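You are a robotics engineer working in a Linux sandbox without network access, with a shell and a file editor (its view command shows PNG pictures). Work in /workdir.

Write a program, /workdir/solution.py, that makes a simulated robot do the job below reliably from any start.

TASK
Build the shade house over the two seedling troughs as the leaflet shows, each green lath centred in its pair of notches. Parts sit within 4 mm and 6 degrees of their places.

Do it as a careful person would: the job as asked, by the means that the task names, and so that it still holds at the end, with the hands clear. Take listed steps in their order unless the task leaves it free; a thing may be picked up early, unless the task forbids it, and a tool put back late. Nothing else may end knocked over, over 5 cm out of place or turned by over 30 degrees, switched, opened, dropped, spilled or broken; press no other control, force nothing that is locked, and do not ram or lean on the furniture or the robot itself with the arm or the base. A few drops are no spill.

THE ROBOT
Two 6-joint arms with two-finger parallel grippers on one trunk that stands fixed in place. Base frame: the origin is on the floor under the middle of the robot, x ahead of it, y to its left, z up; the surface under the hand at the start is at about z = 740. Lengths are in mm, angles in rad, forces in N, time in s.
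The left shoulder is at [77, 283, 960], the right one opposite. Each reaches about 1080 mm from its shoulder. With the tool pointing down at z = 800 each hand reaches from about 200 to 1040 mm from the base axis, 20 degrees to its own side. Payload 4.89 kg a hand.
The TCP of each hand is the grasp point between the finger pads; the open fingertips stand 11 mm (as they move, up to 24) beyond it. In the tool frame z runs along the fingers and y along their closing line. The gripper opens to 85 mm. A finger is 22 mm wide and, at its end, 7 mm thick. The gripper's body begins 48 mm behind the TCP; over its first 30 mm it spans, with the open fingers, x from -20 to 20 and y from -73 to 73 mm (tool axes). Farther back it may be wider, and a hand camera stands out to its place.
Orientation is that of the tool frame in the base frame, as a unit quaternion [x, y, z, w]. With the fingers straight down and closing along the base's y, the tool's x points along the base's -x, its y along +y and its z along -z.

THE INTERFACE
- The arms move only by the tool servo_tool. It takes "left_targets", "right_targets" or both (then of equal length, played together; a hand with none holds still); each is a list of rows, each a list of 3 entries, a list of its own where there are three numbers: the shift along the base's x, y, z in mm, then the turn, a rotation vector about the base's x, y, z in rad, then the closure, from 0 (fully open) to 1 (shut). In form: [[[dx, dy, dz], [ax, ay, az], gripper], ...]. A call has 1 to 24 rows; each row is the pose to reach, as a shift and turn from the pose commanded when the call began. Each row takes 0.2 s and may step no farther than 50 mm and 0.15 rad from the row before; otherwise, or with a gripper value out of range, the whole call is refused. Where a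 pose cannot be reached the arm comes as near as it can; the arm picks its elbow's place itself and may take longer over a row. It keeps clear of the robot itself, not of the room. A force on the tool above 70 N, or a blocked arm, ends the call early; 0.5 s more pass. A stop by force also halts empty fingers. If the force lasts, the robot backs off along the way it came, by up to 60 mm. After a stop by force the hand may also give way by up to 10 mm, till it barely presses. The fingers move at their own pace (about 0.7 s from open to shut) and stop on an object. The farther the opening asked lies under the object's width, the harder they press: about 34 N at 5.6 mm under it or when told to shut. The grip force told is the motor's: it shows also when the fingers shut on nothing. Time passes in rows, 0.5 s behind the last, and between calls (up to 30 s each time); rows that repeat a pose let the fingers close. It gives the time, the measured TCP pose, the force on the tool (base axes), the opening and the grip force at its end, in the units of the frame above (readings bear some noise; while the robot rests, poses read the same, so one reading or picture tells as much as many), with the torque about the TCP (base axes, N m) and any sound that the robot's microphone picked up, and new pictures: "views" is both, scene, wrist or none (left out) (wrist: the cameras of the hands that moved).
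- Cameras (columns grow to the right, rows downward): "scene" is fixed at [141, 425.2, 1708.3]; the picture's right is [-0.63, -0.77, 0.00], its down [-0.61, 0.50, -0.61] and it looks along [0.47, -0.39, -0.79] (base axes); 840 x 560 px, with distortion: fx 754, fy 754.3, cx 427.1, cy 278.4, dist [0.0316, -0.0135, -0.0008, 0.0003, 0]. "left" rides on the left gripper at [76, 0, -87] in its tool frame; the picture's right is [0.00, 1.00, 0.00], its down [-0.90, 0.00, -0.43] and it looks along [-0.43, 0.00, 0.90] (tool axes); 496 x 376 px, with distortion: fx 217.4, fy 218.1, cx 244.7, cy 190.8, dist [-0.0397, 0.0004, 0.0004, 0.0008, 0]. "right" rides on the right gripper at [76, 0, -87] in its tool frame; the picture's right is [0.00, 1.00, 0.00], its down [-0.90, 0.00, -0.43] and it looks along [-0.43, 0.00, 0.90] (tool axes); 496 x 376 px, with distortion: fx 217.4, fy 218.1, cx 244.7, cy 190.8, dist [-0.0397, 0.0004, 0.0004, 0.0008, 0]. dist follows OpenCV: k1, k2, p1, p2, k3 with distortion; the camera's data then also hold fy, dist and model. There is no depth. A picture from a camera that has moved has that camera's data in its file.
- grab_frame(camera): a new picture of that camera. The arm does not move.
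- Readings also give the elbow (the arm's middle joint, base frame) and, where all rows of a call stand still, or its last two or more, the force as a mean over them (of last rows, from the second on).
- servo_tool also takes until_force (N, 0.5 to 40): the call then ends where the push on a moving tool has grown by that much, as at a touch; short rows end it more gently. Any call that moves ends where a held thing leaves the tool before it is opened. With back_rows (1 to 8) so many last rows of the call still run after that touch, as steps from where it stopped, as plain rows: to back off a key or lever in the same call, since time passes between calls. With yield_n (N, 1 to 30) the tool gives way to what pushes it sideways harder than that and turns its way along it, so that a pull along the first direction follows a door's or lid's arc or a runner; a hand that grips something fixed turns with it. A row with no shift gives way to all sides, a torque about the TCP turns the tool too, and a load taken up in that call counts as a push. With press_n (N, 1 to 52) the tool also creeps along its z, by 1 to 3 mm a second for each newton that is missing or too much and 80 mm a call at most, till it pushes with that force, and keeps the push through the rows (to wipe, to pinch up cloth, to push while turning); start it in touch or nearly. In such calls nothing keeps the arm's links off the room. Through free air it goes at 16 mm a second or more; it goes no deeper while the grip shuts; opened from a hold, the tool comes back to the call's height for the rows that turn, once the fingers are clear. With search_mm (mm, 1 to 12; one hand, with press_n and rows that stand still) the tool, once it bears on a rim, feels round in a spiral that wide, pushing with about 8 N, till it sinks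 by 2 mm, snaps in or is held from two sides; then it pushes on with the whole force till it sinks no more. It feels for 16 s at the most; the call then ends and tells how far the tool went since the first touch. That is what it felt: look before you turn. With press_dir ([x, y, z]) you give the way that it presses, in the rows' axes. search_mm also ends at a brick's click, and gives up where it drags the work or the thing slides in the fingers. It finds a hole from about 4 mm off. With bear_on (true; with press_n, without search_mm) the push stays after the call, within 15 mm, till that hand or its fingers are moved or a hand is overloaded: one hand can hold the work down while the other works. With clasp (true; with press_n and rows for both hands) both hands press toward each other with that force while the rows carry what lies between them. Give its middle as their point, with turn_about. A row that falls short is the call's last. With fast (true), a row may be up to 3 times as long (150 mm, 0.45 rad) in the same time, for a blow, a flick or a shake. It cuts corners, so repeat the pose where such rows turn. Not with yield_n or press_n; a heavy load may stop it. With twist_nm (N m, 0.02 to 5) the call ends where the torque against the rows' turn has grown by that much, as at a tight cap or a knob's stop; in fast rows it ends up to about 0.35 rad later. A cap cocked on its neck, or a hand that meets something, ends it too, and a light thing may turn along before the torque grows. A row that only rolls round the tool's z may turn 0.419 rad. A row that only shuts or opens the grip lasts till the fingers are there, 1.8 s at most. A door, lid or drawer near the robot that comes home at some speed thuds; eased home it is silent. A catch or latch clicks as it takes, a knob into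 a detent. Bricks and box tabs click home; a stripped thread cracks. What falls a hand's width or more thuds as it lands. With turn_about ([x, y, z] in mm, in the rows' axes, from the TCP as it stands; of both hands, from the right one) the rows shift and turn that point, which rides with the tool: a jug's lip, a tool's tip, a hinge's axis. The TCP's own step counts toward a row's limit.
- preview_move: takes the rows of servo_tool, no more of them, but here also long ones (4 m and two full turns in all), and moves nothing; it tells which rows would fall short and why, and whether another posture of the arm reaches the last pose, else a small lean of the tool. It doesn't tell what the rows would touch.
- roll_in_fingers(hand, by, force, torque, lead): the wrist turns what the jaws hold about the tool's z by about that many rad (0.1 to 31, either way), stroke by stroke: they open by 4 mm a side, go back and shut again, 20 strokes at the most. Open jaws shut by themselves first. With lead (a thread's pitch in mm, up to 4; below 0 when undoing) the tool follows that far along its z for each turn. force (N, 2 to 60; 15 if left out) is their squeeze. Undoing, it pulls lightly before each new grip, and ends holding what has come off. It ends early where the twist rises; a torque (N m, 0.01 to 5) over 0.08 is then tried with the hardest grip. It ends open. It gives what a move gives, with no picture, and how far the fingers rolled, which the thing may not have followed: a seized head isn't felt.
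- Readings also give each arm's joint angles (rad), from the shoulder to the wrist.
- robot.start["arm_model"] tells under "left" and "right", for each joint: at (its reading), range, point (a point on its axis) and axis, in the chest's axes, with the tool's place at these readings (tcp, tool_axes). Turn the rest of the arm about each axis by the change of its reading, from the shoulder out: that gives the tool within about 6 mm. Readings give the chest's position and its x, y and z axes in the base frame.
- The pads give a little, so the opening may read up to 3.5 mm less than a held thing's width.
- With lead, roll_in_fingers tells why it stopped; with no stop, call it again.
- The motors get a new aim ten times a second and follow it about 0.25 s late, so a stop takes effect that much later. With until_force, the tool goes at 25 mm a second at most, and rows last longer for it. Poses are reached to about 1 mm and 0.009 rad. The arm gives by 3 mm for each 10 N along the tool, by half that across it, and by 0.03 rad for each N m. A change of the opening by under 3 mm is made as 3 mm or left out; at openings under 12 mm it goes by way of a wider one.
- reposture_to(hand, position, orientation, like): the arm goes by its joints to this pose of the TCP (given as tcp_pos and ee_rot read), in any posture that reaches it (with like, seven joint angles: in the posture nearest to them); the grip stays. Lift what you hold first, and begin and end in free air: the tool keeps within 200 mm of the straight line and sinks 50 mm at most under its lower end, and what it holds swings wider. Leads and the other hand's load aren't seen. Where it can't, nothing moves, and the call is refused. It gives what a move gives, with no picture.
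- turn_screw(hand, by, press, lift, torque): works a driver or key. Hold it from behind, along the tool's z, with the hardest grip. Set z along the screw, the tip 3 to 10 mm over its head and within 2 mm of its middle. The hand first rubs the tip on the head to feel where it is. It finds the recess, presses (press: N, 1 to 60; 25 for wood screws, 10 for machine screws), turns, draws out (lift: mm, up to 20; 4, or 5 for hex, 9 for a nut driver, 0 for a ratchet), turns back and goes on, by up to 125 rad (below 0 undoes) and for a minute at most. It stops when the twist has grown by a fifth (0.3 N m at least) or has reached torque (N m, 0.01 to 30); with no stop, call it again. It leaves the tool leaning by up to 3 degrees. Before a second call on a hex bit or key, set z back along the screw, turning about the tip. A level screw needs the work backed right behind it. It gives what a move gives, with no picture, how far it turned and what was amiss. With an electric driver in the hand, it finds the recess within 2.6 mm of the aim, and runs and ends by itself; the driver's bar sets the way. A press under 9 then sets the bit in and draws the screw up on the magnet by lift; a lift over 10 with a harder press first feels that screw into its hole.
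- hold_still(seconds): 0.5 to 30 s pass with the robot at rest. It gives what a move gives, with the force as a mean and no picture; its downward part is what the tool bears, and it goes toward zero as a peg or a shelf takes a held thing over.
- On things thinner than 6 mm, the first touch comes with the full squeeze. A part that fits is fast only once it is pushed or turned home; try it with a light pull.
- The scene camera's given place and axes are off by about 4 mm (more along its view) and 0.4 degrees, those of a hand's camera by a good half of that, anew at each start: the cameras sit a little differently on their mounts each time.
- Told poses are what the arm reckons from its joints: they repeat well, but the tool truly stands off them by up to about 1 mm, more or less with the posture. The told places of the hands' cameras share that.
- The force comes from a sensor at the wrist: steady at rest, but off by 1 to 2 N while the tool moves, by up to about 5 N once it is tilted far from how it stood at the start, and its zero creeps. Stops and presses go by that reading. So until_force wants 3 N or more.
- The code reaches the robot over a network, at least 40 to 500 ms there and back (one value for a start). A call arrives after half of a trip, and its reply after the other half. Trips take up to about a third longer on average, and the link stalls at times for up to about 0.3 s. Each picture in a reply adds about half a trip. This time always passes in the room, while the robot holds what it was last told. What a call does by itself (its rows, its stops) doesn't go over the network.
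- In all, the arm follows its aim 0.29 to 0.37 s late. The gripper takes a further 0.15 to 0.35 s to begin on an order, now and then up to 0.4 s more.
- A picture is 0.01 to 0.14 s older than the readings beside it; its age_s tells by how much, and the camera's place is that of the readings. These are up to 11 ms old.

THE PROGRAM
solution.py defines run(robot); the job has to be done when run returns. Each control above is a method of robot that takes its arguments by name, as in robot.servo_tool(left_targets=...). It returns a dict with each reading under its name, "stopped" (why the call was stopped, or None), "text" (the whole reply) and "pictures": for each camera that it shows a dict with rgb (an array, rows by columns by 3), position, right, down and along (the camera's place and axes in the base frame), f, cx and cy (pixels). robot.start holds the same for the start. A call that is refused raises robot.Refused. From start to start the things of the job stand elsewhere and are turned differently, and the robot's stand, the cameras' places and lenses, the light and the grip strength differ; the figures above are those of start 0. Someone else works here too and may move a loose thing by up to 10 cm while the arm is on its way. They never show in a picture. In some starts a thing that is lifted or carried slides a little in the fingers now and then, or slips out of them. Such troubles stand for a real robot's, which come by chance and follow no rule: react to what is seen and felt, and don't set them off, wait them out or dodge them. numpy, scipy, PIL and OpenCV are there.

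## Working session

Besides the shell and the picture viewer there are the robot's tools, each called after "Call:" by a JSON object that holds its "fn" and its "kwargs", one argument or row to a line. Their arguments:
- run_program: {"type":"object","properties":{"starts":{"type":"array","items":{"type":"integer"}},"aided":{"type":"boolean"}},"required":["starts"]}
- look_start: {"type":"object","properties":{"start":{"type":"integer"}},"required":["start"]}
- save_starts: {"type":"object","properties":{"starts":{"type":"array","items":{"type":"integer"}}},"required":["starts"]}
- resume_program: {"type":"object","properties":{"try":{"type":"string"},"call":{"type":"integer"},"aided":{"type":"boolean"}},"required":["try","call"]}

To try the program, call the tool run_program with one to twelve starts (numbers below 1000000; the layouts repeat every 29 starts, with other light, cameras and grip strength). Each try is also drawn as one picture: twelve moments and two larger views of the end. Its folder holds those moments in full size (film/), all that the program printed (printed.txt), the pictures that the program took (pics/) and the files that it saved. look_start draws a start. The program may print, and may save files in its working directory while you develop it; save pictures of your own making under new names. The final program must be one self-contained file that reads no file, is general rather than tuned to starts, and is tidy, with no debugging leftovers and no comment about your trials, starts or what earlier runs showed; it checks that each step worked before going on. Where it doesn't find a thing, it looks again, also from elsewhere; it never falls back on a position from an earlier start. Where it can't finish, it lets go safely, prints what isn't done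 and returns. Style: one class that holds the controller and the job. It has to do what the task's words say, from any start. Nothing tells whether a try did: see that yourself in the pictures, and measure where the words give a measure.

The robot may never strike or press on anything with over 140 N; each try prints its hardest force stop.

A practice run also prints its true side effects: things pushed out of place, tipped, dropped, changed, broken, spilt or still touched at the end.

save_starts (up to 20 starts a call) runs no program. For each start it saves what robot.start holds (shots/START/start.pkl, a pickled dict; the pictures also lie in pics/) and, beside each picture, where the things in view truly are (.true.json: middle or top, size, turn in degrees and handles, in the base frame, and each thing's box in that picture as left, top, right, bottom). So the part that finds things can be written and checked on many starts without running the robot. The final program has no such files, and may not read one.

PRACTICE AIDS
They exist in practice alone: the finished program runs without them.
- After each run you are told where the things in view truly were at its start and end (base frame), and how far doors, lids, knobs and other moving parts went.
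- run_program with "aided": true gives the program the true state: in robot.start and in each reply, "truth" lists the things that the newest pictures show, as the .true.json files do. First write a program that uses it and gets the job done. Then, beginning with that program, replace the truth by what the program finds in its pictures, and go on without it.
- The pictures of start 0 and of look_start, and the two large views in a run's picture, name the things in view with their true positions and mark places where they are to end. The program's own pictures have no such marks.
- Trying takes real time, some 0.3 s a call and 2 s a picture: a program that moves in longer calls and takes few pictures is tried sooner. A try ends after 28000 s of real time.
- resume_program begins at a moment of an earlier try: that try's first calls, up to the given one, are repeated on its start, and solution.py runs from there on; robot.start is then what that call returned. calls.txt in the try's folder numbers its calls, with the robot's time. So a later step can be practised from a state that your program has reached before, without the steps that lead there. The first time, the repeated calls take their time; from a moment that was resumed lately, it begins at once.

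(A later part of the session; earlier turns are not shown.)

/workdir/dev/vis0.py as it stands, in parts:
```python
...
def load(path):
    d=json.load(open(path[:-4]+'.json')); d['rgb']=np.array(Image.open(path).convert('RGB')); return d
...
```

```bash
cd /workdir; cat dev/src/30_vision.py; cat dev/t1.py; cat dev/base0.py
```

```text
    # ------------------------------------------------------------------ shapes

    @staticmethod
    def face_edges(face, loops, width, weight=1.0, step=7.0, ridge=0.0):
        """Edge samples of a flat face whose material lies to the left of its loops.

        A row holds the point, the direction into the face, the face's normal, the
        face's width there, the sample's weight and, for a thin bright rim, its width.
        """
        rows = []
        for loop in loops:
            corners = np.array(loop, float)
            for a, b in zip(corners, np.roll(corners, -1, 0)):
                side = length(b - a)
                count = 1 if side < 5 else max(5, int(side / step))
                margin = min(2.5 / side, 0.25)
                inward = np.array([a[1] - b[1], b[0] - a[0], 0]) / side
                for share in np.linspace(margin, 1 - margin, count) if count > 1 else [0.5]:
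                    point = carry(face, np.append(a + share * (b - a), 0))
                    rows.append(np.r_[point, face[:3, :3] @ inward, face[:3, 2], width, weight, ridge])
        return np.array(rows)

    def build_outline(self, kind):
        x, y, z = np.array(SIZE[kind]) / 2
        top, bottom = frame((0, 0, z)), spin("x", 180) @ frame((0, 0, z))
        flanks = [spin("x", 90) @ frame((0, 0, y)), spin("z", 180) @ spin("x", 90) @ frame((0, 0, y))]
        ends = [spin("z", turn) @ spin("x", 90) @ frame((0, 0, x)) for turn in (90, -90)]
        plan, edges = rectangle(-x, x, -y, y), self.face_edges
        if kind == "floor":
            holes = [circle((i * HOLE_X, j * HOLE_Y), 5.3)[::-1] for i in (-1, 1) for j in (-1, 1)]
            faces = [edges(top, [plan] + holes, 10)]
        elif kind == "trough":
            faces = [edges(top, [rectangle(1 - x, x - 1, 1 - y, y - 1)], 30, step=5, ridge=2.0)]
        elif kind == "beam":
            cuts = [-x] + [n + side for n in NOTCHES for side in (-9.4, 9.4)] + [x]
            teeth = [rectangle(a, b, -y, y) for a, b in zip(cuts[::2], cuts[1::2])]
            holes = [circle((i * HOLE_X, 0), 5.6)[::-1] for i in (-1, 1)]
            comb = [(-x, -z), (x, -z), (x, z)]
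            for n in NOTCHES[::-1]:
                comb += [(n + 8.5, z), (n + 8.5, z - NOTCH_DEPTH), (n - 8.5, z - NOTCH_DEPTH), (n - 8.5, z)]
            faces = [edges(top, teeth, 16), edges(top, holes, 5), edges(bottom, [plan], 20), edges(bottom, holes, 5)]
            faces += [edges(flank, [comb + [(-x, z)]], 10) for flank in flanks]
            faces += [edges(end, [rectangle(-y, y, -z, z)], 18) for end in ends]
        elif kind == "lath":
            faces = [edges(face, [plan], 2 * y) for face in (top, bottom)]
            faces += [edges(flank, [rectangle(-x, x, -z, z)], 2 * z) for flank in flanks]
            faces += [edges(end, [rectangle(-y, y, -z, z)], 2 * z) for end in ends]
        elif kind == "post":
            faces = [edges(end @ frame((0, 0, -back)), [circle((0, 0), radius, 20)], width)
                     for end in ends for back, radius, width in ((TENON, y, 4), (1.2, 5, 8))]
        else:
            faces = [edges(top, [plan], 10, step=12)]
        return np.vstack([np.c_[face, np.full(len(face), n)] for n, face in enumerate(faces)])

    def edges_seen(self, part, eye):
        """The part's edge samples that face this eye, in the base frame."""
        rows = self.outlines[part.kind].copy()
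        local = carry(inverse(part.pose), eye)
        facing = np.sum(unit(local - rows[:, :3]) * rows[:, 6:9], 1)
        rows[:, 10] *= np.where(rows[:, 6:9] @ part.pose[2, :3] > 0.6, 1.0, 0.25)
        if part.kind == "post":
            toward = unit(local * (0, 1, 1))
            side = np.cross((1, 0, 0), toward)
            near = unit(rows[:, :3] * (0, 1, 1)) @ toward
            inner = np.abs(rows[:, 0]) < SIZE["post"][0] / 2 - TENON + 1
            far_rim = (facing < 0) & (near > 0.3) & inner
            rows[far_rim, 6:9] *= -1
            rows[far_rim, 10] = 1.0
            rows = rows[far_rim | ((facing > 0.15) & ((near > -0.6) | ~inner))]
            rows[:, 10] = np.maximum(rows[:, 10], 0.7)
            flanks = [np.r_[x, 9 * sign * side[1:], -sign * side, toward, 9, 0.5, 0, 9 + sign]
                      for x in np.linspace(-51, 51, 18) for sign in (-1, 1)]
            rows = np.vstack([rows, flanks])
        else:
            rows = rows[facing > 0.15]
        turn = part.pose[:3, :3].T
        return Record(point=carry(part.pose, rows[:, :3]), inward=rows[:, 3:6] @ turn, normal=rows[:, 6:9] @ turn,
                      width=rows[:, 9], weight=rows[:, 10], ridge=rows[:, 11], face=rows[:, 12])

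    @staticmethod
    def tip_reach(gap):
        """How far the fingertips stand beyond the TCP at this opening."""
        return np.sqrt(57.5 ** 2 - (gap / 2 - 5.65) ** 2) - 33.1

    def hand_spheres(self, gap):
        """Spheres (x, y, z, radius in the tool frame) that cover the gripper and its camera."""
        gap = round(gap)
        if gap not in self.hand_shapes:
            y, tip = gap / 2, self.tip_reach(gap)
            finger = [(x, y + 3.3, z, 3.3) for x in (-7.7, -2.6, 2.6, 7.7) for z in np.linspace(tip - 3.3, tip - 35, 8)]
            finger += [(x, y + out, tip - 0.5, 0.5) for x in (-10.5, 10.5) for out in (0.5, 6)]
            finger += [(x, y + 10, z, 3.7) for x in (-4, 0, 4) for z in np.linspace(tip - 9.5, tip - 35, 7)]
            knuckle, hub = np.array([y + 7.5, tip - 44.5]), np.array([y + 26, tip - 51])
            elbow = np.array([62.5, -87.5 + 1.5 * (tip - 11)])
            for a, b, half in ((knuckle, hub, 7), (hub, elbow, 7.5), (knuckle, (13, -77), 12), (elbow, (35, -83), 4)):
                finger += [(x, *place, 7.0) for x in (-half, 0, half) for place in np.linspace(a, b, 8)]
            body = [(x, v, z, 12.0) for x in (-8, 8) for v in (-16, 0, 16) for z in (-61, -76)]
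            body += [(0, 0, z, 39.0) for z in range(-115, -200, -20)] + [(0, v, -84, 18.0) for v in (-24, 24)]
            body += [(x, v, -106, 12.0) for x, v in circle((0, 0), 26, 12)]
            body += [(-43, v, z, 14.0) for v in (-8, 8) for z in (-95, -113)]
            body += [(82, v, -99, 17.0) for v in (-9, 9)] + [(x, 0, -110 + 0.43 * (x - 62), 10.0) for x in (46, 62)]
            self.hand_shapes[gap] = np.vstack([finger, np.multiply(finger, (1, -1, 1, 1)), body])
        return self.hand_shapes[gap]

    @staticmethod
    def solids(part):
        """Rounded boxes (pose, half sizes, radius) that cover a part."""
        half = np.array(SIZE[part.kind]) / 2
        if part.kind == "post":
            return [(part.pose, half - (TENON + 3, 9, 9), 9.0), (part.pose, half - (5, 9, 9), 5.0)]
        if part.kind == "trough":
            return [(part.pose, half, 0.0), (part.pose @ frame((0, 0, half[2])), np.array([60.0, 0, 0]), PLANT_HEIGHT)]
        return [(part.pose, half, 0.0)]

    # ---------------------------------------------------------------- pictures

    def make_view(self, hand, picture, gap):
        told = np.eye(4)
        told[:3] = np.array([picture[key] for key in ("right", "down", "along", "position")], float).T
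        told[:3, :3] = Rotation.from_matrix(told[:3, :3]).as_matrix()
        image = cv2.GaussianBlur(np.asarray(picture["rgb"], np.float32)[..., :3], (0, 0), 0.7)
        lens = (picture["f"], picture.get("fy", picture["f"]), picture["cx"], picture["cy"])
        view = Record(hand=hand, told=told, image=image, lens=lens, dist=picture.get("dist", np.zeros(5)))
        view.clear = self.clear_pixels(view, gap)
        return view

    def eye(self, view):
        return view.told @ self.camera_fix[view.hand]

    def project(self, view, points):
        """Pixels of points in the base frame; points behind the camera land off the picture."""
        local = carry(inverse(self.eye(view)), points)
        x, y = np.clip(np.moveaxis(local[..., :2] / np.maximum(local[..., 2:], 1e-3), -1, 0), -2.2, 2.2)
        k1, k2, p1, p2, k3 = view.dist
        r2 = x * x + y * y
        radial = 1 + r2 * (k1 + r2 * (k2 + r2 * k3))
        fx, fy, cx, cy = view.lens
        return np.stack([fx * (x * radial + 2 * p1 * x * y + p2 * (r2 + 2 * x * x)) + cx,
                         fy * (y * radial + 2 * p2 * x * y + p1 * (r2 + 2 * y * y)) + cy], -1)

    @staticmethod
    def sample(image, pixels):
        pixels = pixels.astype(np.float32)
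        return cv2.remap(image, pixels[..., 0], pixels[..., 1], cv2.INTER_LINEAR)

    def clear_pixels(self, view, gap):
        """1 where the picture is not taken up by the hand's own gripper."""
        height, width = view.image.shape[:2]
        fx, fy, cx, cy = view.lens
        grid = np.stack(np.meshgrid(np.arange(0.5, width, 2), np.arange(0.5, height, 2)), -1)
        flat = cv2.undistortPoints(grid.reshape(-1, 1, 2), np.array([[fx, 0, cx], [0, fy, cy], [0, 0, 1]]),
                                   np.array(view.dist, float))[:, 0]
        rays = unit(np.c_[flat, np.ones(len(flat))]).astype(np.float32)
        spheres = self.hand_spheres(gap)
        spheres = spheres[spheres[:, 0] < 40]
        centres = carry(inverse(self.mount[view.hand] @ self.camera_fix[view.hand]), spheres[:, :3])
        limit = np.sqrt(length(centres) ** 2 - (spheres[:, 3] + 1.0) ** 2)
        clear = ~np.any(rays @ centres.T.astype(np.float32) > limit, 1)
        clear = cv2.resize(clear.reshape(grid.shape[:2]).astype(np.float32), (width, height))
        clear = cv2.morphologyEx(clear, cv2.MORPH_OPEN, np.ones((7, 7), np.uint8))
        clear[:2] = clear[-2:] = clear[:, :2] = clear[:, -2:] = 0
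        return clear

    def hidden(self, eye, points, others):
        """Which points lie behind one of the other parts, seen from the eye."""
        result = np.zeros(len(points), bool)
        for part in others:
            for pose, half, radius in self.solids(part):
                back = inverse(pose)
                start, rays = carry(back, eye), (points - eye) @ back[:3, :3].T
                rays[np.abs(rays) < 1e-9] = 1e-9
                half = half + radius + (1.0, 1.0, -0.5)
                a, b = (-half - start) / rays, (half - start) / rays
                enter, leave = np.minimum(a, b).max(1), np.maximum(a, b).min(1)
                result |= (enter < leave) & (leave > 0) & (enter < 1 - 4 / length(rays))
        return result

    def trace(self, view, part, reach, others):
        """Looks across each visible edge of the part for the real edge, within reach mm."""
        eye = self.eye(view)[:3, 3]
        edge = self.edges_seen(part, eye)
        if not len(edge.point):
            return None
        pixel = self.project(view, edge.point)
        slope = np.stack([self.project(view, edge.point + 0.1 * axis) - pixel for axis in np.eye(3)], -1) / 0.1
        along = unit(np.einsum("nij,nj->ni", slope, np.cross(edge.normal, edge.inward)))
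        across = along[:, ::-1] * (1, -1)
        scale = np.einsum("ni,nij,nj->n", across, slope, edge.inward)
        across *= -np.sign(scale)[:, None]
        scale = np.abs(scale)
        keep = self.sample(view.clear, pixel[:, None] + across[:, None] * np.array([-2, 0, 2])[:, None]).min(1) > 0.9
        keep &= (scale * edge.width > 2.5) & ~self.hidden(eye, edge.point, others)
        if keep.sum() < 3:
            return None
        edge = Record(**{name: values[keep] for name, values in vars(edge).items()})
        pixel, slope, along, across, scale = (values[keep] for values in (pixel, slope, along, across, scale))

        span = np.clip(reach * view.lens[0] / length(edge.point - eye), 2.0, 16.0)
        steps = np.arange(-np.ceil(span.max()) - 5, np.ceil(span.max()) + 5.1, 0.5)
        line = pixel[:, None] + across[:, None] * steps[:, None]
        colours = sum(self.sample(view.image, line + shift * along[:, None]) for shift in (-1, 0, 1)) / 3
        usable = (self.sample(view.clear, line) > 0.9) & (np.abs(steps) <= span[:, None])
        inside = pixel - across * np.minimum(0.45 * scale * edge.width, 3 + span)[:, None]
        strength, score = self.edge_scores(edge, colours, self.sample(view.image, inside[:, None])[:, 0], scale)
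        peak = (strength >= np.roll(strength, 1, 1)) & (strength > np.roll(strength, -1, 1))
        score = score * peak * usable * (1 - 0.5 * (steps / span[:, None]) ** 2)
        rows, best = np.arange(len(pixel)), np.clip(score.argmax(1), 2, len(steps) - 3)
        before, at, after = (strength[rows, best + shift] for shift in (-2, 0, 2))
        offset = steps[best] + np.clip(0.5 * (before - after) / np.minimum(before - 2 * at + after, -1e-6), -0.5, 0.5)
        found = np.clip(score[rows, best] / 22, 0, 1) ** 2
        return Record(point=edge.point, offset=offset, span=span, found=found, weight=edge.weight, pixel=pixel,
                      across=across, gradient=np.einsum("ni,nij->nj", across, slope), ridge=edge.ridge)

    @staticmethod
    def edge_scores(edge, colours, inside, scale):
        """How sharp, and how much like this face's border, each place on the search lines is."""
        change = np.roll(colours, -2, 1) - np.roll(colours, 2, 1)
        if edge.ridge.any():
            rise = change.min(2) * (change.min(2) > 0) + change.max(2) * (change.max(2) < 0)
            half = np.clip(np.round(edge.ridge * scale), 3, 8).astype(int)[:, None]
            index = np.arange(rise.shape[1])
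            up = np.take_along_axis(rise, (index - half) % len(index), 1)
            down = -np.take_along_axis(rise, (index + half) % len(index), 1)
            return up + down, 2 * np.sqrt(np.maximum(up, 0) * np.maximum(down, 0))
        own = np.zeros_like(inside)
        for face in np.unique(edge.face):
            own[edge.face == face] = np.median(inside[edge.face == face], 0)
        own = 0.6 * own + 0.4 * inside
        apart = length(colours - own[:, None]) / (0.25 * length(own) + 20)[:, None]
        inner, outer = np.roll(apart, 4, 1), np.roll(apart, -4, 1)
        strength = length(change)
        return strength, strength * np.exp(-0.5 * inner ** 2) * (outer > 0.7 * inner)

    def fit(self, parts, views, sigma, reaches=(4, 2, 1, 1), axes=np.eye(3), calibrate=False):
        """Moves the parts, as one body, onto their edges in the views.

        sigma says how far the body may be off, in mm and degrees along these axes. With
        calibrate, the mount of the views' camera is corrected too. Returns the share of
        the visible edges that were found, their number and the pose's remaining doubt.
        """
        sigma = np.r_[sigma[:3], np.radians(sigma[3:])]
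        prior = 1 / np.r_[sigma, [3.0] * 3, [0.006] * 3] ** 2
        prior[6:] *= 1.0 if calibrate else 1e9
        total, hand = np.zeros(12), views[0].hand
        others = self.things()
        result = Record(share=0.0, count=0.0, doubt=sigma, traces=[])
        for reach in reaches:
            centre = parts[0].pose[:3, 3]
            rows, result.traces = [], []
            for view, part in itertools.product(views, parts):
                seen = self.trace(view, part, reach, [other for other in others if other is not part])
                if seen is not None:
                    eye, g = self.eye(view), seen.gradient
                    rows.append(np.c_[g @ axes, np.cross(seen.point - centre, g) @ axes, -g @ eye[:3, :3],
                                      -np.cross(seen.point - eye[:3, 3], g) @ eye[:3, :3],
                                      seen.offset, seen.span, seen.found, seen.weight])
                    result.traces.append((view, seen))
            if not rows:
                return result
            rows = np.vstack(rows)
            slopes, (offset, span, found, weight) = rows[:, :12], rows[:, 12:].T
            step = np.zeros(12)
            for shrink in (1.3, 1.0, 0.8, 0.6, 0.5):
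                miss = offset - slopes @ step
                trust = weight * found / (1 + (miss / (0.5 * shrink * span)) ** 2) ** 2 / 0.7 ** 2
                normal = slopes.T @ (slopes * trust[:, None]) + np.diag(prior)
                step = np.linalg.solve(normal, slopes.T @ (trust * offset) - prior * total)
            total += step
            move = frame(centre + axes @ step[:3], axes @ step[3:6]) @ frame(-centre)
            for part in parts:
                part.pose = move @ part.pose
            if calibrate:
                self.camera_fix[hand] = self.camera_fix[hand] @ frame(step[6:9], step[9:])
            on_edge = (np.abs(offset - slopes @ step) < 1.0) * np.minimum(4 * found, 1)
            result.share, result.count = np.average(on_edge, weights=weight ** 2), np.sum(on_edge * weight)
            result.doubt = np.sqrt(np.diag(np.linalg.inv(normal)))[:6]
        return result

import sys, pickle; sys.path.insert(0,'dev')
src=open('dev/src/10_head.py').read()+open('dev/src/30_vision.py').read()
exec(src)
from PIL import Image
np.set_printoptions(precision=2,suppress=True,linewidth=200)
class B(ShadeHouseBuilder):
    def __init__(s):
        s.outlines={k:s.build_outline(k) for k in SIZE}; s.hand_shapes={}; s.camera_fix={h:np.eye(4) for h in HANDS}; s.mount={}; s.parts=[]
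    def things(s): return s.parts
def overlay(res,scale=2):
    out={}
    for view,t in res.traces:
        if id(view) not in out:
            im=np.clip(view.image,0,255)*(0.6+0.4*view.clear[...,None])
            out[id(view)]=cv2.resize(im.astype(np.uint8),None,fx=scale,fy=scale,interpolation=cv2.INTER_CUBIC)
        im=out[id(view)]
        for p,a,o,f in zip(t.pixel,t.across,t.offset,t.found):
            q=(p+0.5)*scale-0.5; e=(p+a*o+0.5)*scale-0.5
            cv2.circle(im,tuple(int(round(x)) for x in q),1,(0,0,255) if f>0.25 and abs(o)<1 else (255,0,0),-1)
            if f>0.25: cv2.line(im,tuple(int(round(x)) for x in q),tuple(int(round(x)) for x in e),(0,255,255),1)
    return list(out.values())
def tile(ims,path,cols=2):
    h,w=ims[0].shape[:2]; W=np.zeros((h*((len(ims)+cols-1)//cols),w*cols,3),np.uint8)
    for i,im in enumerate(ims): W[(i//cols)*h:(i//cols+1)*h,(i%cols)*w:(i%cols+1)*w]=im
    Image.fromarray(W).save(path)
b=B()
logs=pickle.load(open('runs/004_start0/log.pkl','rb'))+pickle.load(open('runs/005_start0/log.pkl','rb'))
def toolpose(last,h):
    T=np.eye(4); T[:3,:3]=Rotation.from_quat(last[h+'_ee_rot']).as_matrix(); T[:3,3]=last[h+'_tcp_pos']; return T
def told(p):
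    T=np.eye(4); T[:3]=np.array([p[k] for k in ("right","down","along","position")]).T; return T
for h in HANDS:
    Ms=[inverse(toolpose(l,hh))@told(r['pictures'][hh]) for t,hh,l,r in logs if hh==h]
    M=np.eye(4); M[:3,3]=np.mean([m[:3,3] for m in Ms],0); M[:3,:3]=Rotation.from_matrix([m[:3,:3] for m in Ms]).mean().as_matrix(); b.mount[h]=M
V=[]
for t,h,l,r in logs:
    v=b.make_view(h,r['pictures'][h],l[h+'_finger_gap']); v.tag=t; v.tool=toolpose(l,h); V.append(v)
if __name__=='__main__':
  import time
  for mode in ('told','tool'):
    if mode=='tool':
        for v in V: v.told=v.tool@b.mount[v.hand]
    b.camera_fix['left']=np.eye(4)
    floor=Record(kind='floor',pose=frame((680,-2,762))@spin('z',-90))
    vs=[v for v in V if v.hand=='left' and v.tag in('cal','floor','floor90','a')]
    t0=time.time()
    res=b.fit([floor],vs,(10,10,10,.01,.01,3),reaches=(6,4,2,1,1),calibrate=True)
    print(mode,time.time()-t0,res.share,res.count,floor.pose[:3,3],np.degrees(turn_of(floor.pose)),b.camera_fix['left'][:3,3],np.degrees(turn_of(b.camera_fix['left'])))
    if mode=='told': tile(overlay(res,2)[:6],'v/a.png',2)
    for v in [v for v in V if v.hand=='left']:
        f=Record(kind='floor',pose=floor.pose.copy())
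        r=b.fit([f],[v],(3,3,3,.01,.01,1))
        if r.count>80: print(v.tag,round(r.share,2),int(r.count),f.pose[:3,3],np.degrees(turn_of(f.pose))[2].round(2),'bias',np.round([np.median(t.offset[t.found>.5]) for _,t in r.traces],2))
import numpy as np, pickle, time
from scipy.spatial.transform import Rotation as Rot
R0 = np.diag([-1.0, 1.0, -1.0])
def rot(yaw=0, pitch=0, roll=0):
    """degrees; pitch about tool y, roll about tool x"""
    return Rot.from_euler('z', yaw, degrees=True).as_matrix() @ R0 @ Rot.from_euler('YX', [pitch, roll], degrees=True).as_matrix()
class Dev:
    def __init__(s, robot):
        s.r = robot; s.last = robot.start
        s.p = {h: np.array(robot.start[h + '_tcp_pos'], float) for h in ('left', 'right')}
        s.R = {h: Rot.from_quat(robot.start[h + '_ee_rot']).as_matrix() for h in ('left', 'right')}
        s.g = {h: 1 - min(85, robot.start[h + '_finger_gap']) / 85 for h in ('left', 'right')}
        s.log = []
    def go(s, h, p=None, R=None, g=None, step=45, hold=0, views=None, **kw):
        p = s.p[h] if p is None else np.array(p, float); R = s.R[h] if R is None else R
        if g is not None: s.g[h] = g
        d = p - s.p[h]; w = Rot.from_matrix(R @ s.R[h].T).as_rotvec()
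        n = max(1, int(np.ceil(max(np.linalg.norm(d) / step, np.linalg.norm(w) / 0.14))))
        fr = [(i + 1) / n for i in range(n)] + [1.0] * hold
        done = 0
        while fr:
            c, fr = fr[:24], fr[24:]
            rows = [[list(d * (f - done)), list(w * (f - done)), s.g[h]] for f in c]
            done = c[-1]
            a = dict(kw); a[h + '_targets'] = rows
            if views and not fr: a['views'] = views
            s.last = s.r.servo_tool(**a)
            if s.last['stopped']:
                print('STOP', s.last['stopped'])
                s.p[h] = np.array(s.last[h + '_tcp_pos'], float); s.R[h] = Rot.from_quat(s.last[h + '_ee_rot']).as_matrix()
                return s.last
        s.p[h], s.R[h] = p, R
        return s.last
    def show(s, h, tag=''):
        r = s.last
        e = Rot.from_matrix(Rot.from_quat(r[h + '_ee_rot']).as_matrix() @ s.R[h].T).as_rotvec()
        print(tag, h, 't', r['time'], 'pos', r[h + '_tcp_pos'], 'err', np.round(np.array(r[h + '_tcp_pos']) - s.p[h], 1), np.round(e, 3), 'F', r[h + '_wrist_force'], 'M', r[h + '_moment'], 'gap', r[h + '_finger_gap'], r[h + '_gripper_force'], 'q', r[h + '_joint angles'])
    def snap(s, h, tag=''):
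        r = s.r.grab_frame(camera=h)
        s.log.append((tag, h, {k: v for k, v in s.last.items() if k != 'pictures'}, r))
        return r
    def save(s):
        pickle.dump(s.log, open('log.pkl', 'wb'))
```

```bash
cd /workdir; cat dev/t2.py; cat dev/vis0.py; ls shots/0 shots/0/pics; cat shots/2/pics/000_scene.true.json | head -c 3500; python -c "
import pickle
s=pickle.load(open('shots/0/start.pkl','rb'))
print(s.keys()); print(s['arm_model']); print(s['text'])
print({k:(v if k!='rgb' else v.shape) for k,v in s['pictures']['scene'].items()})
"
```

```text
import sys; sys.path.insert(0,'dev')
from t1 import *
floor=Record(kind='floor',pose=frame((680,-2,762))@spin('z',-90))
for h,tags in (('left',('cal','floor','floor90','a')),):
    b.fit([floor],[v for v in V if v.hand==h and v.tag in tags],(10,10,10,.01,.01,3),reaches=(6,4,2,1,1),calibrate=True)
def P(kind,at,yaw,pre=np.eye(4)): return Record(kind=kind,pose=frame(at)@spin('z',yaw)@pre)
parts=[floor,P('trough',(495,376,766),87),P('trough',(607,340,766),87),P('beam',(549,-2,761),-90),P('beam',(496,-2,761),-90)]
parts+=[P('post',(725,y,825),0,spin('y',-90)) for y in (208,268,328,388)]+[P('lath',(645,y,757.5),0) for y in (-182,-226)]
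parts+=[P('rack',(725,298,761),90),P('board',(625,-2,746),90),P('leaflet',(929-96.5+67,-90-1,740+132.5),-88,spin('x',63.2))]
b.parts=parts
L=[v for v in V[:18] if v.hand=='left']
ims=[]
for p in parts[1:]:
    r=b.fit([p],L,(5,5,5,5,5,5),reaches=(8,4,2,1,1))
    print(p.kind,round(r.share,2),int(r.count),p.pose[:3,3],p.pose[:3,0].round(3).tolist(),p.pose[:3,2].round(3).tolist(),r.doubt)
    if p.kind in('rack','trough','post','leaflet','board'):
        pts=np.vstack([np.c_[carry(inverse(p.pose),t.point),t.offset/length(t.gradient),t.found] for v,t in r.traces]); pts=pts[pts[:,4]>.5]
        x,y,z=np.array(SIZE[p.kind])/2
        print('    mm off: ends',np.median(pts[abs(pts[:,0])>x-1.5,3]).round(2),'sides',np.median(pts[abs(pts[:,1])>y-1.5,3]).round(2))
    for v in L:
        q=Record(kind=p.kind,pose=p.pose.copy()); b.parts=[o for o in parts if o is not p]
        r=b.fit([q],[v],(3,3,.3,.3,.3,3) if p.kind!='post' else (3,3,.3,2,2,.1)); b.parts=parts
        if r.count>25 and p.kind in ('trough','post') and p is parts[1] or p is parts[6] and r.count>15: print('      ',v.tag,round(r.share,2),int(r.count),q.pose[:3,3]-p.pose[:3,3],np.degrees(turn_of(q.pose@inverse(p.pose))))
b.parts=[floor]
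for v in V:
    if v.tag=='post' and v.hand=='left':
        q=Record(kind='post',pose=v.told@inverse(b.mount['left'])@frame((0,0,43.2))@spin('y',90))
        T=v.told@inverse(b.mount['left'])
        r=b.fit([q],[v],(3,.5,3,.3,3,.3),axes=T[:3,:3],reaches=(3,2,1,1))
        G=inverse(T)@q.pose
        print('held',round(r.share,2),int(r.count),G[:3,3],'tip',carry(G,np.array([-69,0,0])),r.doubt)
        if r.count>20: ims+=[o[480:1100:,560:920] for o in overlay(r,3)]
tile(ims[:5],'v/a.png',5)
import numpy as np, cv2, json, pickle
from PIL import Image
def load(path):
    d=json.load(open(path[:-4]+'.json')); d['rgb']=np.array(Image.open(path).convert('RGB')); return d
def proj(pic,P):
    R=np.array([pic['right'],pic['down'],pic['along']],float); c=(np.asarray(P,float)-np.array(pic['position']))@R.T
    x=c[...,0]/c[...,2]; y=c[...,1]/c[...,2]; k1,k2,p1,p2,k3=pic['dist']; r2=x*x+y*y
    k=1+k1*r2+k2*r2*r2+k3*r2**3
    return np.stack([pic['f']*(x*k+2*p1*x*y+p2*(r2+2*x*x))+pic['cx'],pic['fy']*(y*k+p1*(r2+2*y*y)+2*p2*x*y)+pic['cy']],-1)
def ortho(pic,o,u,v,nu,nv,s):
    a,b=np.meshgrid(np.arange(nu)*s,np.arange(nv)*s)
    P=np.array(o,float)+a[...,None]*np.array(u,float)+b[...,None]*np.array(v,float)
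    q=proj(pic,P).astype(np.float32)
    return cv2.remap(pic['rgb'],q[...,0],q[...,1],cv2.INTER_CUBIC)
shots/0:
pics
start.pkl

shots/0/pics:
000_left.json
000_left.png
000_left.true.json
000_right.json
000_right.png
000_right.true.json
000_scene.json
000_scene.png
000_scene.true.json
{"time_s": 0.0, "things": [{"name": "seedling trough", "centre": [528.0, 448.0, 772.0], "size": [160.0, 40.0, 40.0], "yaw": 40.0, "tilt": 0, "foot_top_z": [752.0, 792.0], "box": [303, 175, 358, 218]}, {"name": "seedling trough", "centre": [598.0, 305.0, 772.0], "size": [160.0, 40.0, 40.0], "yaw": -14.0, "tilt": 0, "foot_top_z": [752.0, 792.0], "box": [343, 208, 421, 235]}, {"name": "round post", "centre": [725.0, 438.0, 825.0], "size": [18.0, 18.0, 138.0], "yaw": -90.0, "tilt": 0, "foot_top_z": [756.0, 894.0], "box": [412, 160, 421, 179]}, {"name": "round post", "centre": [725.0, 378.0, 825.0], "size": [18.0, 18.0, 138.0], "yaw": -90.0, "tilt": 0, "foot_top_z": [756.0, 894.0], "box": [422, 164, 430, 192]}, {"name": "round post", "centre": [725.0, 318.0, 825.0], "size": [18.0, 18.0, 138.0], "yaw": -90.0, "tilt": 0, "foot_top_z": [756.0, 894.0], "box": [432, 166, 441, 207]}, {"name": "round post", "centre": [725.0, 258.0, 825.0], "size": [18.0, 18.0, 138.0], "yaw": -90.0, "tilt": 0, "foot_top_z": [756.0, 894.0], "box": [443, 168, 451, 222]}, {"name": "notched beam", "centre": [549.0, 48.0, 761.0], "size": [280.0, 22.0, 18.0], "yaw": -90.0, "tilt": 0, "foot_top_z": [752.0, 770.0], "box": [371, 257, 433, 363]}, {"name": "notched beam", "centre": [441.0, 87.0, 751.0], "size": [280.0, 22.0, 18.0], "yaw": -93.0, "tilt": 90, "foot_top_z": [740.0, 762.0], "box": [318, 261, 361, 369]}, {"name": "green lath", "centre": [645.0, -132.0, 757.0], "size": [16.0, 200.0, 11.0], "yaw": -90.0, "tilt": 0, "foot_top_z":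 [752.0, 763.0], "box": [431, 341, 542, 382]}, {"name": "green lath", "centre": [645.0, -176.0, 757.0], "size": [16.0, 200.0, 11.0], "yaw": -90.0, "tilt": 0, "foot_top_z": [752.0, 763.0], "box": [441, 358, 555, 400]}, {"name": "green lath", "centre": [645.0, -220.0, 757.0], "size": [16.0, 200.0, 11.0], "yaw": -90.0, "tilt": 0, "foot_top_z": [752.0, 763.0], "box": [451, 376, 568, 421]}, {"name": "green lath", "centre": [645.0, -264.0, 757.0], "size": [16.0, 200.0, 11.0], "yaw": -90.0, "tilt": 0, "foot_top_z": [752.0, 763.0], "box": [461, 394, 581, 442]}, {"name": "green lath", "centre": [645.0, -308.0, 757.0], "size": [16.0, 200.0, 11.0], "yaw": -90.0, "tilt": 0, "foot_top_z": [752.0, 763.0], "box": [473, 415, 595, 464]}, {"name": "green lath", "centre": [656.0, -354.0, 757.0], "size": [16.0, 200.0, 11.0], "yaw": -90.0, "tilt": 0, "foot_top_z": [752.0, 763.0], "box": [492, 434, 617, 486]}, {"name": "shade house floor", "centre": [680.0, 48.0, 762.0], "size": [280.0, 176.0, 20.0], "yaw": -90.0, "tilt": 0, "foot_top_z": [752.0, 772.0], "box": [397, 234, 542, 355]}, {"name": "black potting board", "centre": [625.0, 48.0, 755.0], "size": [860.0, 320.0, 30.0], "yaw": -90.0, "tilt": 0, "foot_top_z": [740.0, 770.0], "box": [301, 171, 640, 522]}]}dict_keys(['stopped', 'text', 'time', 'left_tcp_pos', 'left_ee_rot', 'left_wrist_force', 'left_moment', 'left_finger_gap', 'left_gripper_force', 'left_joint angles', 'left_elbow', 'right_tcp_pos', 'right_ee_rot', 'right_wrist_force', 'right_moment', 'right_finger_gap', 'right_gripper_force', 'right_joint angles', 'right_elbow', 'chest position', 'chest axes', 'pictures', 'arm_model'])
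{'left': {'at': [-0.122, 0.11013, 0.0, 1.6455, 1.7558, 1.5701, -0.12147], 'range': [[-2.96706, 2.96706], [-1.65806, 1.95477], [0.0, 0.0], [0.03491, 2.86234], [-1.15192, 4.76475], [-2.96706, 2.96706], [-3.05433, 3.05433]], 'point': [[60.0, 420.0, 0.0], [76.8, 283.0, 0.0], [76.8, 283.0, 0.0], [107.2, 418.7, 422.4], [489.7, 465.7, 350.3], [505.2, 339.6, 350.3], [604.4, 351.7, 250.4]], 'axis': [[0.0, 0.0, -1.0], [-0.1218, 0.9926, 0.0], [0.0, 0.0, 0.0], [-0.1218, 0.9926, 0.0], [0.1218, -0.9926, 0.0], [0.9926, 0.1218, 0.0001], [-0.0002, 0.0006, 1.0]], 'slides': [False, False, False, False, False, False, False], 'tcp': [604.5, 351.6, 108.3], 'tool_axes': [[-1.0, -0.0006, -0.0002], [-0.0006, 1.0, -0.0006], [0.0002, -0.0006, -1.0]]}, 'right': {'at': [-0.05882, 0.22846, 0.0, 1.50692, 1.7359, 1.5708, -0.05934], 'range': [[-2.96706, 2.96706], [-1.65806, 1.95477], [0.0, 0.0], [0.03491, 2.86234], [-1.15192, 4.76475], [-2.96706, 2.96706], [-3.05433, 3.05433]], 'point': [[60.0, -420.0, 0.0], [68.1, -282.2, 0.0], [68.1, -282.2, 0.0], [156.5, -418.7, 414.0], [542.5, -441.4, 349.7], [550.0, -314.6, 349.7], [649.8, -320.5, 249.8]], 'axis': [[0.0, 0.0, 1.0], [0.0588, 0.9983, 0.0], [0.0, 0.0, 0.0], [0.0588, 0.9983, 0.0], [-0.0588, -0.9983, 0.0], [-0.9983, 0.0588, -0.0004], [0.0004, 0.0, -1.0]], 'slides': [False, False, False, False, False, False, False], 'tcp': [649.9, -320.5, 107.7], 'tool_axes': [[-1.0, -0.0005, -0.0004], [-0.0005, 1.0, 0.0], [0.0004, 0.0, -1.0]]}}
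time: 0.0
left_tcp_pos: [604.3, 351.9, 1068.4]
left_ee_rot: [-0.001, 1.0, 0.0, 0.0]
left_wrist_force: [0.0, 0.0, 0.0]
left_moment: [0.0, 0.0, 0.0]
left_finger_gap: 85.3
left_gripper_force: 0.0
left_joint angles: [-0.122, 0.11, 0.0, 1.646, 1.756, 1.571, -0.122]
left_elbow: [107.1, 418.9, 1382.0]
right_tcp_pos: [650.2, -320.3, 1067.6]
right_ee_rot: [-0.001, 1.0, 0.0, 0.0]
right_wrist_force: [0.0, 0.0, 0.0]
right_moment: [0.0, 0.0, 0.0]
right_finger_gap: 85.3
right_gripper_force: 0.0
right_joint angles: [-0.059, 0.229, 0.0, 1.506, 1.737, 1.571, -0.059]
right_elbow: [156.7, -419.0, 1374.1]
chest position: [0.0, 0.0, 960.1]
chest axes: [[1.0, 0.0004, 0.0], [-0.0004, 1.0, 0.0], [0.0, 0.0, 1.0]]
{'position': array([ 141. ,  425.2, 1708.3]), 'right': array([-0.6343, -0.7731,  0.    ]), 'down': array([-0.6103,  0.5007, -0.6138]), 'along': array([ 0.4745, -0.3893, -0.7895]), 'f': 754.0, 'cx': 427.1, 'cy': 278.4, 'fy': 754.3, 'dist': array([ 0.0316, -0.0135, -0.0008,  0.0003,  0.    ]), 'model': 'radial', 'age_s': 0.051, 'rgb': (560, 840, 3)}
```

View /workdir/start0/pics/000_scene.png

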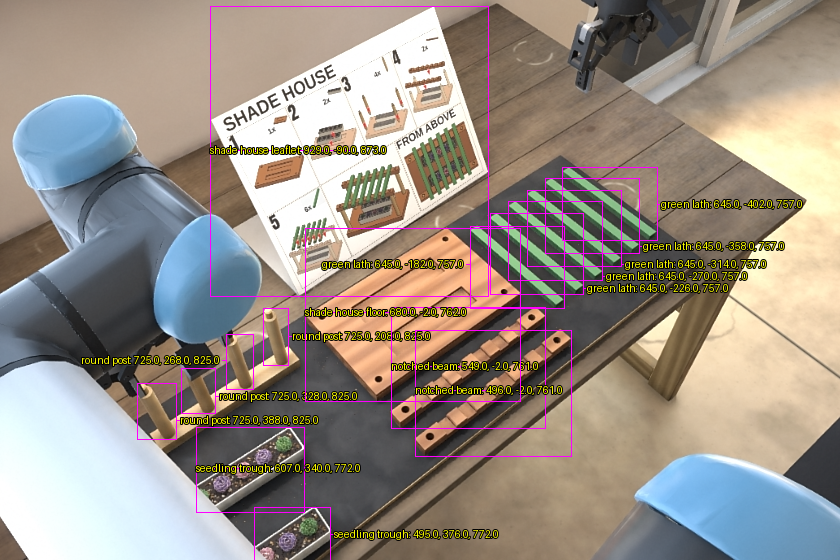

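```bash
cd /workdir; cat > dev/layouts.py <<'EOF'
import json,glob,numpy as np
def layout(n):
    T={}
    for f in glob.glob(f'shots/{n}/pics/*.true.json'):
        for t in json.load(open(f))['things']:
            T[(t['name'],tuple(t['centre']))]=t
    return list(T.values())
if __name__=='__main__':
  for n in range(29):
    L=layout(n); by={}
    for t in L: by.setdefault(t['name'].split()[-1],[]).append(t)
    f=np.array(by['floor'][0]['centre']) if 'floor' in by else None
    s=f"{n}: floor {f[:2].astype(int).tolist() if f is not None else None} n={[len(by.get(k,[])) for k in ('trough','post','beam','lath','leaflet')]}"
    for k in ('trough','beam','lath','leaflet'):
        for t in by.get(k,[]):
            c=np.array(t['centre']); d=c-f
            if k=='beam' and d[1]==0 and d[0] in(-131,-184) and t['yaw']==-90: continue
            if k=='lath' and d[0]==-35 and (d[1]+180)%44==0 and t['yaw']==-90: continue
            s+=f" |{k[:2]} {c[0]:.0f},{c[1]:.0f} y{t['yaw']:.0f}"+(f" t{t['tilt']}" if t['tilt'] else '')
    print(s)
EOF
python dev/layouts.py
```

```text
0: floor [680, -2] n=[2, 4, 2, 6, 1] |tr 495,376 y87 |tr 607,340 y87 |le 929,-90 y-88
1: floor [680, -52] n=[2, 4, 2, 6, 0] |tr 558,310 y-96 |tr 644,256 y73 |la 511,-372 y-175
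2: floor [680, 48] n=[2, 4, 2, 6, 0] |tr 528,448 y40 |tr 598,305 y-14 |be 441,87 y-93 t90 |la 656,-354 y-90
3: floor [580, -2] n=[2, 4, 2, 6, 1] |tr 431,314 y76 |tr 535,298 y-90 |le 852,41 y-94
4: floor [580, 48] n=[2, 4, 2, 6, 0] |tr 393,325 y60 |tr 710,365 y116 t10
5: floor [730, 48] n=[2, 4, 2, 6, 0] |tr 600,455 y109 |tr 660,335 y-2 |la 530,-210 y-166
6: floor [630, 48] n=[2, 4, 2, 6, 0] |tr 481,296 y78 |tr 585,348 y-90
7: floor [730, 48] n=[2, 4, 2, 6, 0] |tr 542,397 y-100 |tr 691,316 y-102 |be 529,134 y79
8: floor [630, 98] n=[2, 4, 2, 6, 0] |tr 471,496 y60 |tr 606,472 y-92 |la 721,-180 y178 |la 687,-338 y-100 t25
9: floor [580, 48] n=[2, 4, 2, 6, 0] |tr 426,448 y143 |tr 559,297 y76 |be 367,-17 y96
10: floor [680, 48] n=[2, 4, 2, 6, 0] |tr 523,397 y-46 |tr 635,348 y-90 |la 589,-127 y88
11: floor [780, -2] n=[2, 4, 2, 6, 0] |tr 617,321 y-124 |tr 897,326 y-74 t16 |be 604,45 y92 |la 772,-361 y-84
12: floor [730, 48] n=[2, 4, 2, 6, 0] |tr 602,437 y-93 |tr 693,391 y-106 |la 651,-366 y99
13: floor [630, 48] n=[2, 4, 2, 6, 1] |tr 524,323 y26 |tr 733,424 y-89 |be 428,64 y89 |la 642,-140 y-93 |la 636,-214 y-93 |le 883,-42 y-84
14: floor [780, 48] n=[2, 4, 2, 6, 0] |tr 650,348 y-90 |tr 738,294 y-106 |be 576,252 y-82 |la 608,-173 y175 |la 707,-378 y-68
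15: floor [730, -52] n=[2, 4, 2, 6, 0] |tr 575,221 y56 |tr 717,224 y81 |la 612,-223 y-88 |la 692,-480 y-107
16: floor [730, -52] n=[2, 4, 2, 6, 0] |tr 549,333 y66 |tr 682,271 y98
17: floor [630, -52] n=[2, 4, 2, 6, 0] |tr 502,359 y-165 |tr 723,253 y86 |be 431,9 y-81 |la 697,-500 y95 t90
18: floor [630, -52] n=[2, 4, 2, 6, 0] |tr 516,366 y16 |tr 584,215 y-73 |be 436,-139 y-78
19: floor [730, 98] n=[2, 4, 2, 6, 0] |tr 570,465 y75 |tr 685,398 y-90 |be 517,-66 y-95 |la 663,-89 y95 |la 720,-259 y94
20: floor [680, -52] n=[2, 4, 2, 6, 0] |tr 569,306 y165 |tr 799,216 y75 t15 |la 614,-443 y-88
21: floor [730, 98] n=[2, 4, 2, 6, 0] |tr 606,458 y-86 |tr 695,455 y68 |be 524,412 y-94 |la 527,-145 y170 |la 593,-298 y93
22: floor [630, -52] n=[2, 4, 2, 6, 0] |tr 498,271 y95 |tr 593,231 y66 |la 536,-229 y-83 |la 604,-481 y108
23: floor [780, -52] n=[2, 4, 2, 6, 0] |tr 607,332 y-115 |tr 735,248 y-90 |la 695,-479 y111
24: floor [630, 48] n=[2, 4, 2, 6, 0] |tr 478,411 y1 |tr 589,291 y61 |be 434,84 y-99 |la 694,-364 y101
25: floor [630, -2] n=[2, 4, 2, 6, 0] |tr 504,349 y82 |tr 601,315 y-110
26: floor [730, -2] n=[2, 4, 2, 6, 0] |tr 600,298 y-90 |tr 680,342 y-78 |be 530,274 y92 |la 663,-428 y-87
27: floor [680, -2] n=[2, 4, 2, 6, 0] |tr 505,274 y-86 |tr 638,372 y-103 |be 503,-32 y-87 |la 672,-224 y-92
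28: floor [680, -2] n=[2, 4, 2, 6, 0] |tr 532,252 y-74 |tr 635,298 y-90 |la 742,-310 y85
```

```bash
cd /workdir; ls runs/004_start0 runs/005_start0 runs/004_start0/pics | head -80; cat runs/005_start0/calls.txt | head -30; python - <<'EOF'
import pickle
L=pickle.load(open('runs/004_start0/log.pkl','rb'))+pickle.load(open('runs/005_start0/log.pkl','rb'))
for i,(t,h,l,r) in enumerate(L): print(i,t,h,l[h+'_tcp_pos'],l[h+'_ee_rot'],l[h+'_finger_gap'])
EOF
```

```text
runs/004_start0:
calls.txt
film
film.png
log.pkl
pics
printed.txt
solution.py

runs/004_start0/pics:
000_left.json
000_left.png
000_right.json
000_right.png
000_scene.json
000_scene.png
003_left.json
003_left.png
006_left.json
006_left.png
008_left.json
008_left.png
010_left.json
010_left.png
013_left.json
013_left.png
015_left.json
015_left.png
018_left.json
018_left.png
020_left.json
020_left.png
023_left.json
023_left.png
027_left.json
027_left.png
029_left.json
029_left.png
032_left.json
032_left.png
034_left.json
034_left.png
038_left.json
038_left.png
040_left.json
040_left.png
043_left.json
043_left.png
045_left.json
045_left.png
049_left.json
049_left.png

runs/005_start0:
calls.txt
film
film.png
log.pkl
pics
printed.txt
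solution.py
1 1.6 s servo_tool
2 4.5 s servo_tool
3 6.1 s servo_tool
4 7.3 s servo_tool
5 8.4 s servo_tool
6 9.6 s servo_tool
7 10.8 s servo_tool
8 11.0 s grab_frame
9 14.1 s servo_tool
10 15.7 s servo_tool
11 16.9 s servo_tool
12 18.1 s servo_tool
13 19.2 s servo_tool
14 20.4 s servo_tool
15 20.7 s grab_frame
16 25.9 s servo_tool
17 27.5 s servo_tool
18 28.6 s servo_tool
19 29.8 s servo_tool
20 31.0 s servo_tool
21 32.1 s servo_tool
22 32.4 s grab_frame
23 35.6 s servo_tool
24 37.2 s servo_tool
25 38.3 s servo_tool
26 39.5 s servo_tool
27 40.7 s servo_tool
28 42.0 s servo_tool
29 42.3 s grab_frame
30 45.4 s servo_tool
0 a left [600.4, 149.5, 1050.1] [-0.001, 1.0, 0.001, 0.0] 85.3
1 floor left [680.0, -0.5, 899.6] [-0.001, 1.0, 0.0, 0.0] 85.3
2 floor left [679.9, 79.7, 830.2] [-0.001, 1.0, 0.0, 0.0] 85.3
3 floor left [619.9, 119.8, 799.7] [-0.001, 1.0, 0.0, 0.0] 85.3
4 floor90 left [680.1, 59.9, 829.9] [0.708, 0.706, 0.001, -0.003] 85.3
5 beam left [560.4, 59.7, 800.4] [-0.001, 1.0, -0.002, 0.0] 85.3
6 beam left [519.7, 99.3, 800.3] [-0.001, 1.0, -0.002, 0.001] 85.3
7 beam90 left [520.3, 80.0, 800.2] [0.706, 0.708, -0.001, -0.001] 85.3
8 beamside left [500.2, 59.6, 810.0] [-0.001, 0.966, -0.001, 0.259] 85.3
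9 trough left [600.0, 340.1, 870.2] [0.001, 1.0, -0.002, 0.0] 85.3
10 trough left [500.2, 375.3, 830.0] [0.001, 1.0, -0.001, 0.0] 85.3
11 trough90 left [500.3, 375.2, 830.1] [0.708, 0.707, -0.001, -0.001] 85.3
12 troughside left [470.6, 375.6, 830.4] [-0.002, 0.966, 0.001, 0.26] 85.3
13 post left [725.0, 298.3, 929.7] [-0.001, 1.0, 0.001, 0.001] 85.3
14 post left [680.0, 298.0, 899.9] [-0.001, 1.0, 0.001, 0.001] 85.3
15 postside left [639.9, 298.0, 880.0] [0.0, 0.954, 0.002, 0.301] 85.3
16 postside left [659.6, 229.3, 850.0] [-0.001, 0.924, 0.001, 0.382] 85.3
17 leaf left [740.1, -40.3, 949.8] [-0.001, 0.954, -0.001, 0.3] 85.3
18 cal left [660.0, -0.0, 900.3] [-0.001, 1.0, 0.0, 0.0] 85.3
19 cal left [659.8, -0.2, 900.6] [-0.641, 0.767, -0.003, 0.005] 85.3
20 cal left [660.5, -0.5, 899.9] [0.641, 0.767, 0.0, 0.002] 85.3
21 cal left [660.6, -0.2, 899.8] [0.984, 0.177, -0.002, 0.001] 85.3
22 cal left [699.8, -0.3, 900.0] [0.001, 0.976, -0.001, -0.217] 85.3
23 cal left [640.2, -0.0, 850.5] [0.001, 0.985, -0.002, 0.174] 85.3
24 hand right [549.7, -129.9, 1039.7] [-0.605, 0.607, 0.365, 0.365] 85.3
25 hand right [549.7, -130.0, 1039.7] [-0.605, 0.607, 0.365, 0.365] 85.3
26 g left [550.2, 119.8, 1000.0] [0.706, 0.708, -0.001, 0.001] 50.5
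27 hand right [549.7, -130.0, 1039.7] [-0.605, 0.607, 0.365, 0.365] 85.3
28 g left [550.2, 119.8, 1000.0] [0.706, 0.708, -0.001, 0.001] 18.3
29 hand right [549.7, -130.0, 1039.7] [-0.605, 0.607, 0.365, 0.365] 85.3
30 g left [550.1, 119.7, 1000.2] [0.001, 1.0, 0.001, 0.002] 0.0
31 g left [550.1, 119.7, 1000.2] [0.001, 1.0, 0.001, 0.002] 29.9
32 post left [725.1, 207.9, 949.7] [0.001, 1.0, 0.0, 0.0] 29.9
33 post left [725.5, 207.6, 868.1] [0.001, 1.0, 0.0, 0.0] 29.9
34 post left [725.4, 207.6, 868.3] [0.001, 1.0, 0.0, 0.0] 18.0
35 post left [725.1, 207.5, 920.5] [0.001, 1.0, 0.0, 0.0] 18.0
36 post left [609.6, 120.2, 920.0] [0.001, 1.0, 0.0, 0.0] 18.0
37 post right [609.6, -29.9, 879.5] [0.641, -0.64, -0.3, -0.3] 85.3
38 post left [610.3, 120.2, 890.1] [0.001, 1.0, 0.0, 0.0] 18.0
39 post right [609.5, -30.1, 879.6] [-0.64, 0.641, 0.299, 0.3] 85.3
40 post left [610.5, 119.5, 869.9] [0.001, 1.0, 0.0, 0.0] 18.0
41 post right [609.6, -30.2, 879.6] [0.64, -0.64, -0.3, -0.3] 85.3
42 post left [610.5, 120.0, 867.5] [-0.01, 1.0, -0.001, 0.001] 17.7
43 post right [609.4, -30.2, 879.7] [0.641, -0.64, -0.3, -0.3] 85.3
44 post left [610.1, 120.3, 944.0] [-0.002, 1.0, 0.0, 0.0] 29.6
45 post right [609.5, -30.1, 879.6] [0.64, -0.64, -0.3, -0.3] 85.3
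```

```bash
cd /workdir; cat dev/sheet.py; python dev/sheet.py v/a.png 3 1 runs/004_start0/pics/003_left.png shots/11/pics/000_left.png shots/8/pics/000_right.png shots/20/pics/000_left.png shots/17/pics/000_right.png shots/21/pics/000_left.png
```

```text
import sys
from PIL import Image, ImageDraw
def sheet(files, out, cols=2, scale=2.0):
    ims=[Image.open(f).convert('RGB') for f in files]
    w,h=[int(x*scale) for x in ims[0].size]
    rows=(len(ims)+cols-1)//cols
    W=Image.new('RGB',(w*cols,h*rows))
    for i,(im,f) in enumerate(zip(ims,files)):
        im=im.resize((w,h),Image.BICUBIC); ImageDraw.Draw(im).text((4,4),f.split('/')[-1],fill=(255,255,0))
        W.paste(im,((i%cols)*w,(i//cols)*h))
    W.save(out)
if __name__=='__main__':
    sheet(sys.argv[4:],sys.argv[1],int(sys.argv[2]),float(sys.argv[3]))
```

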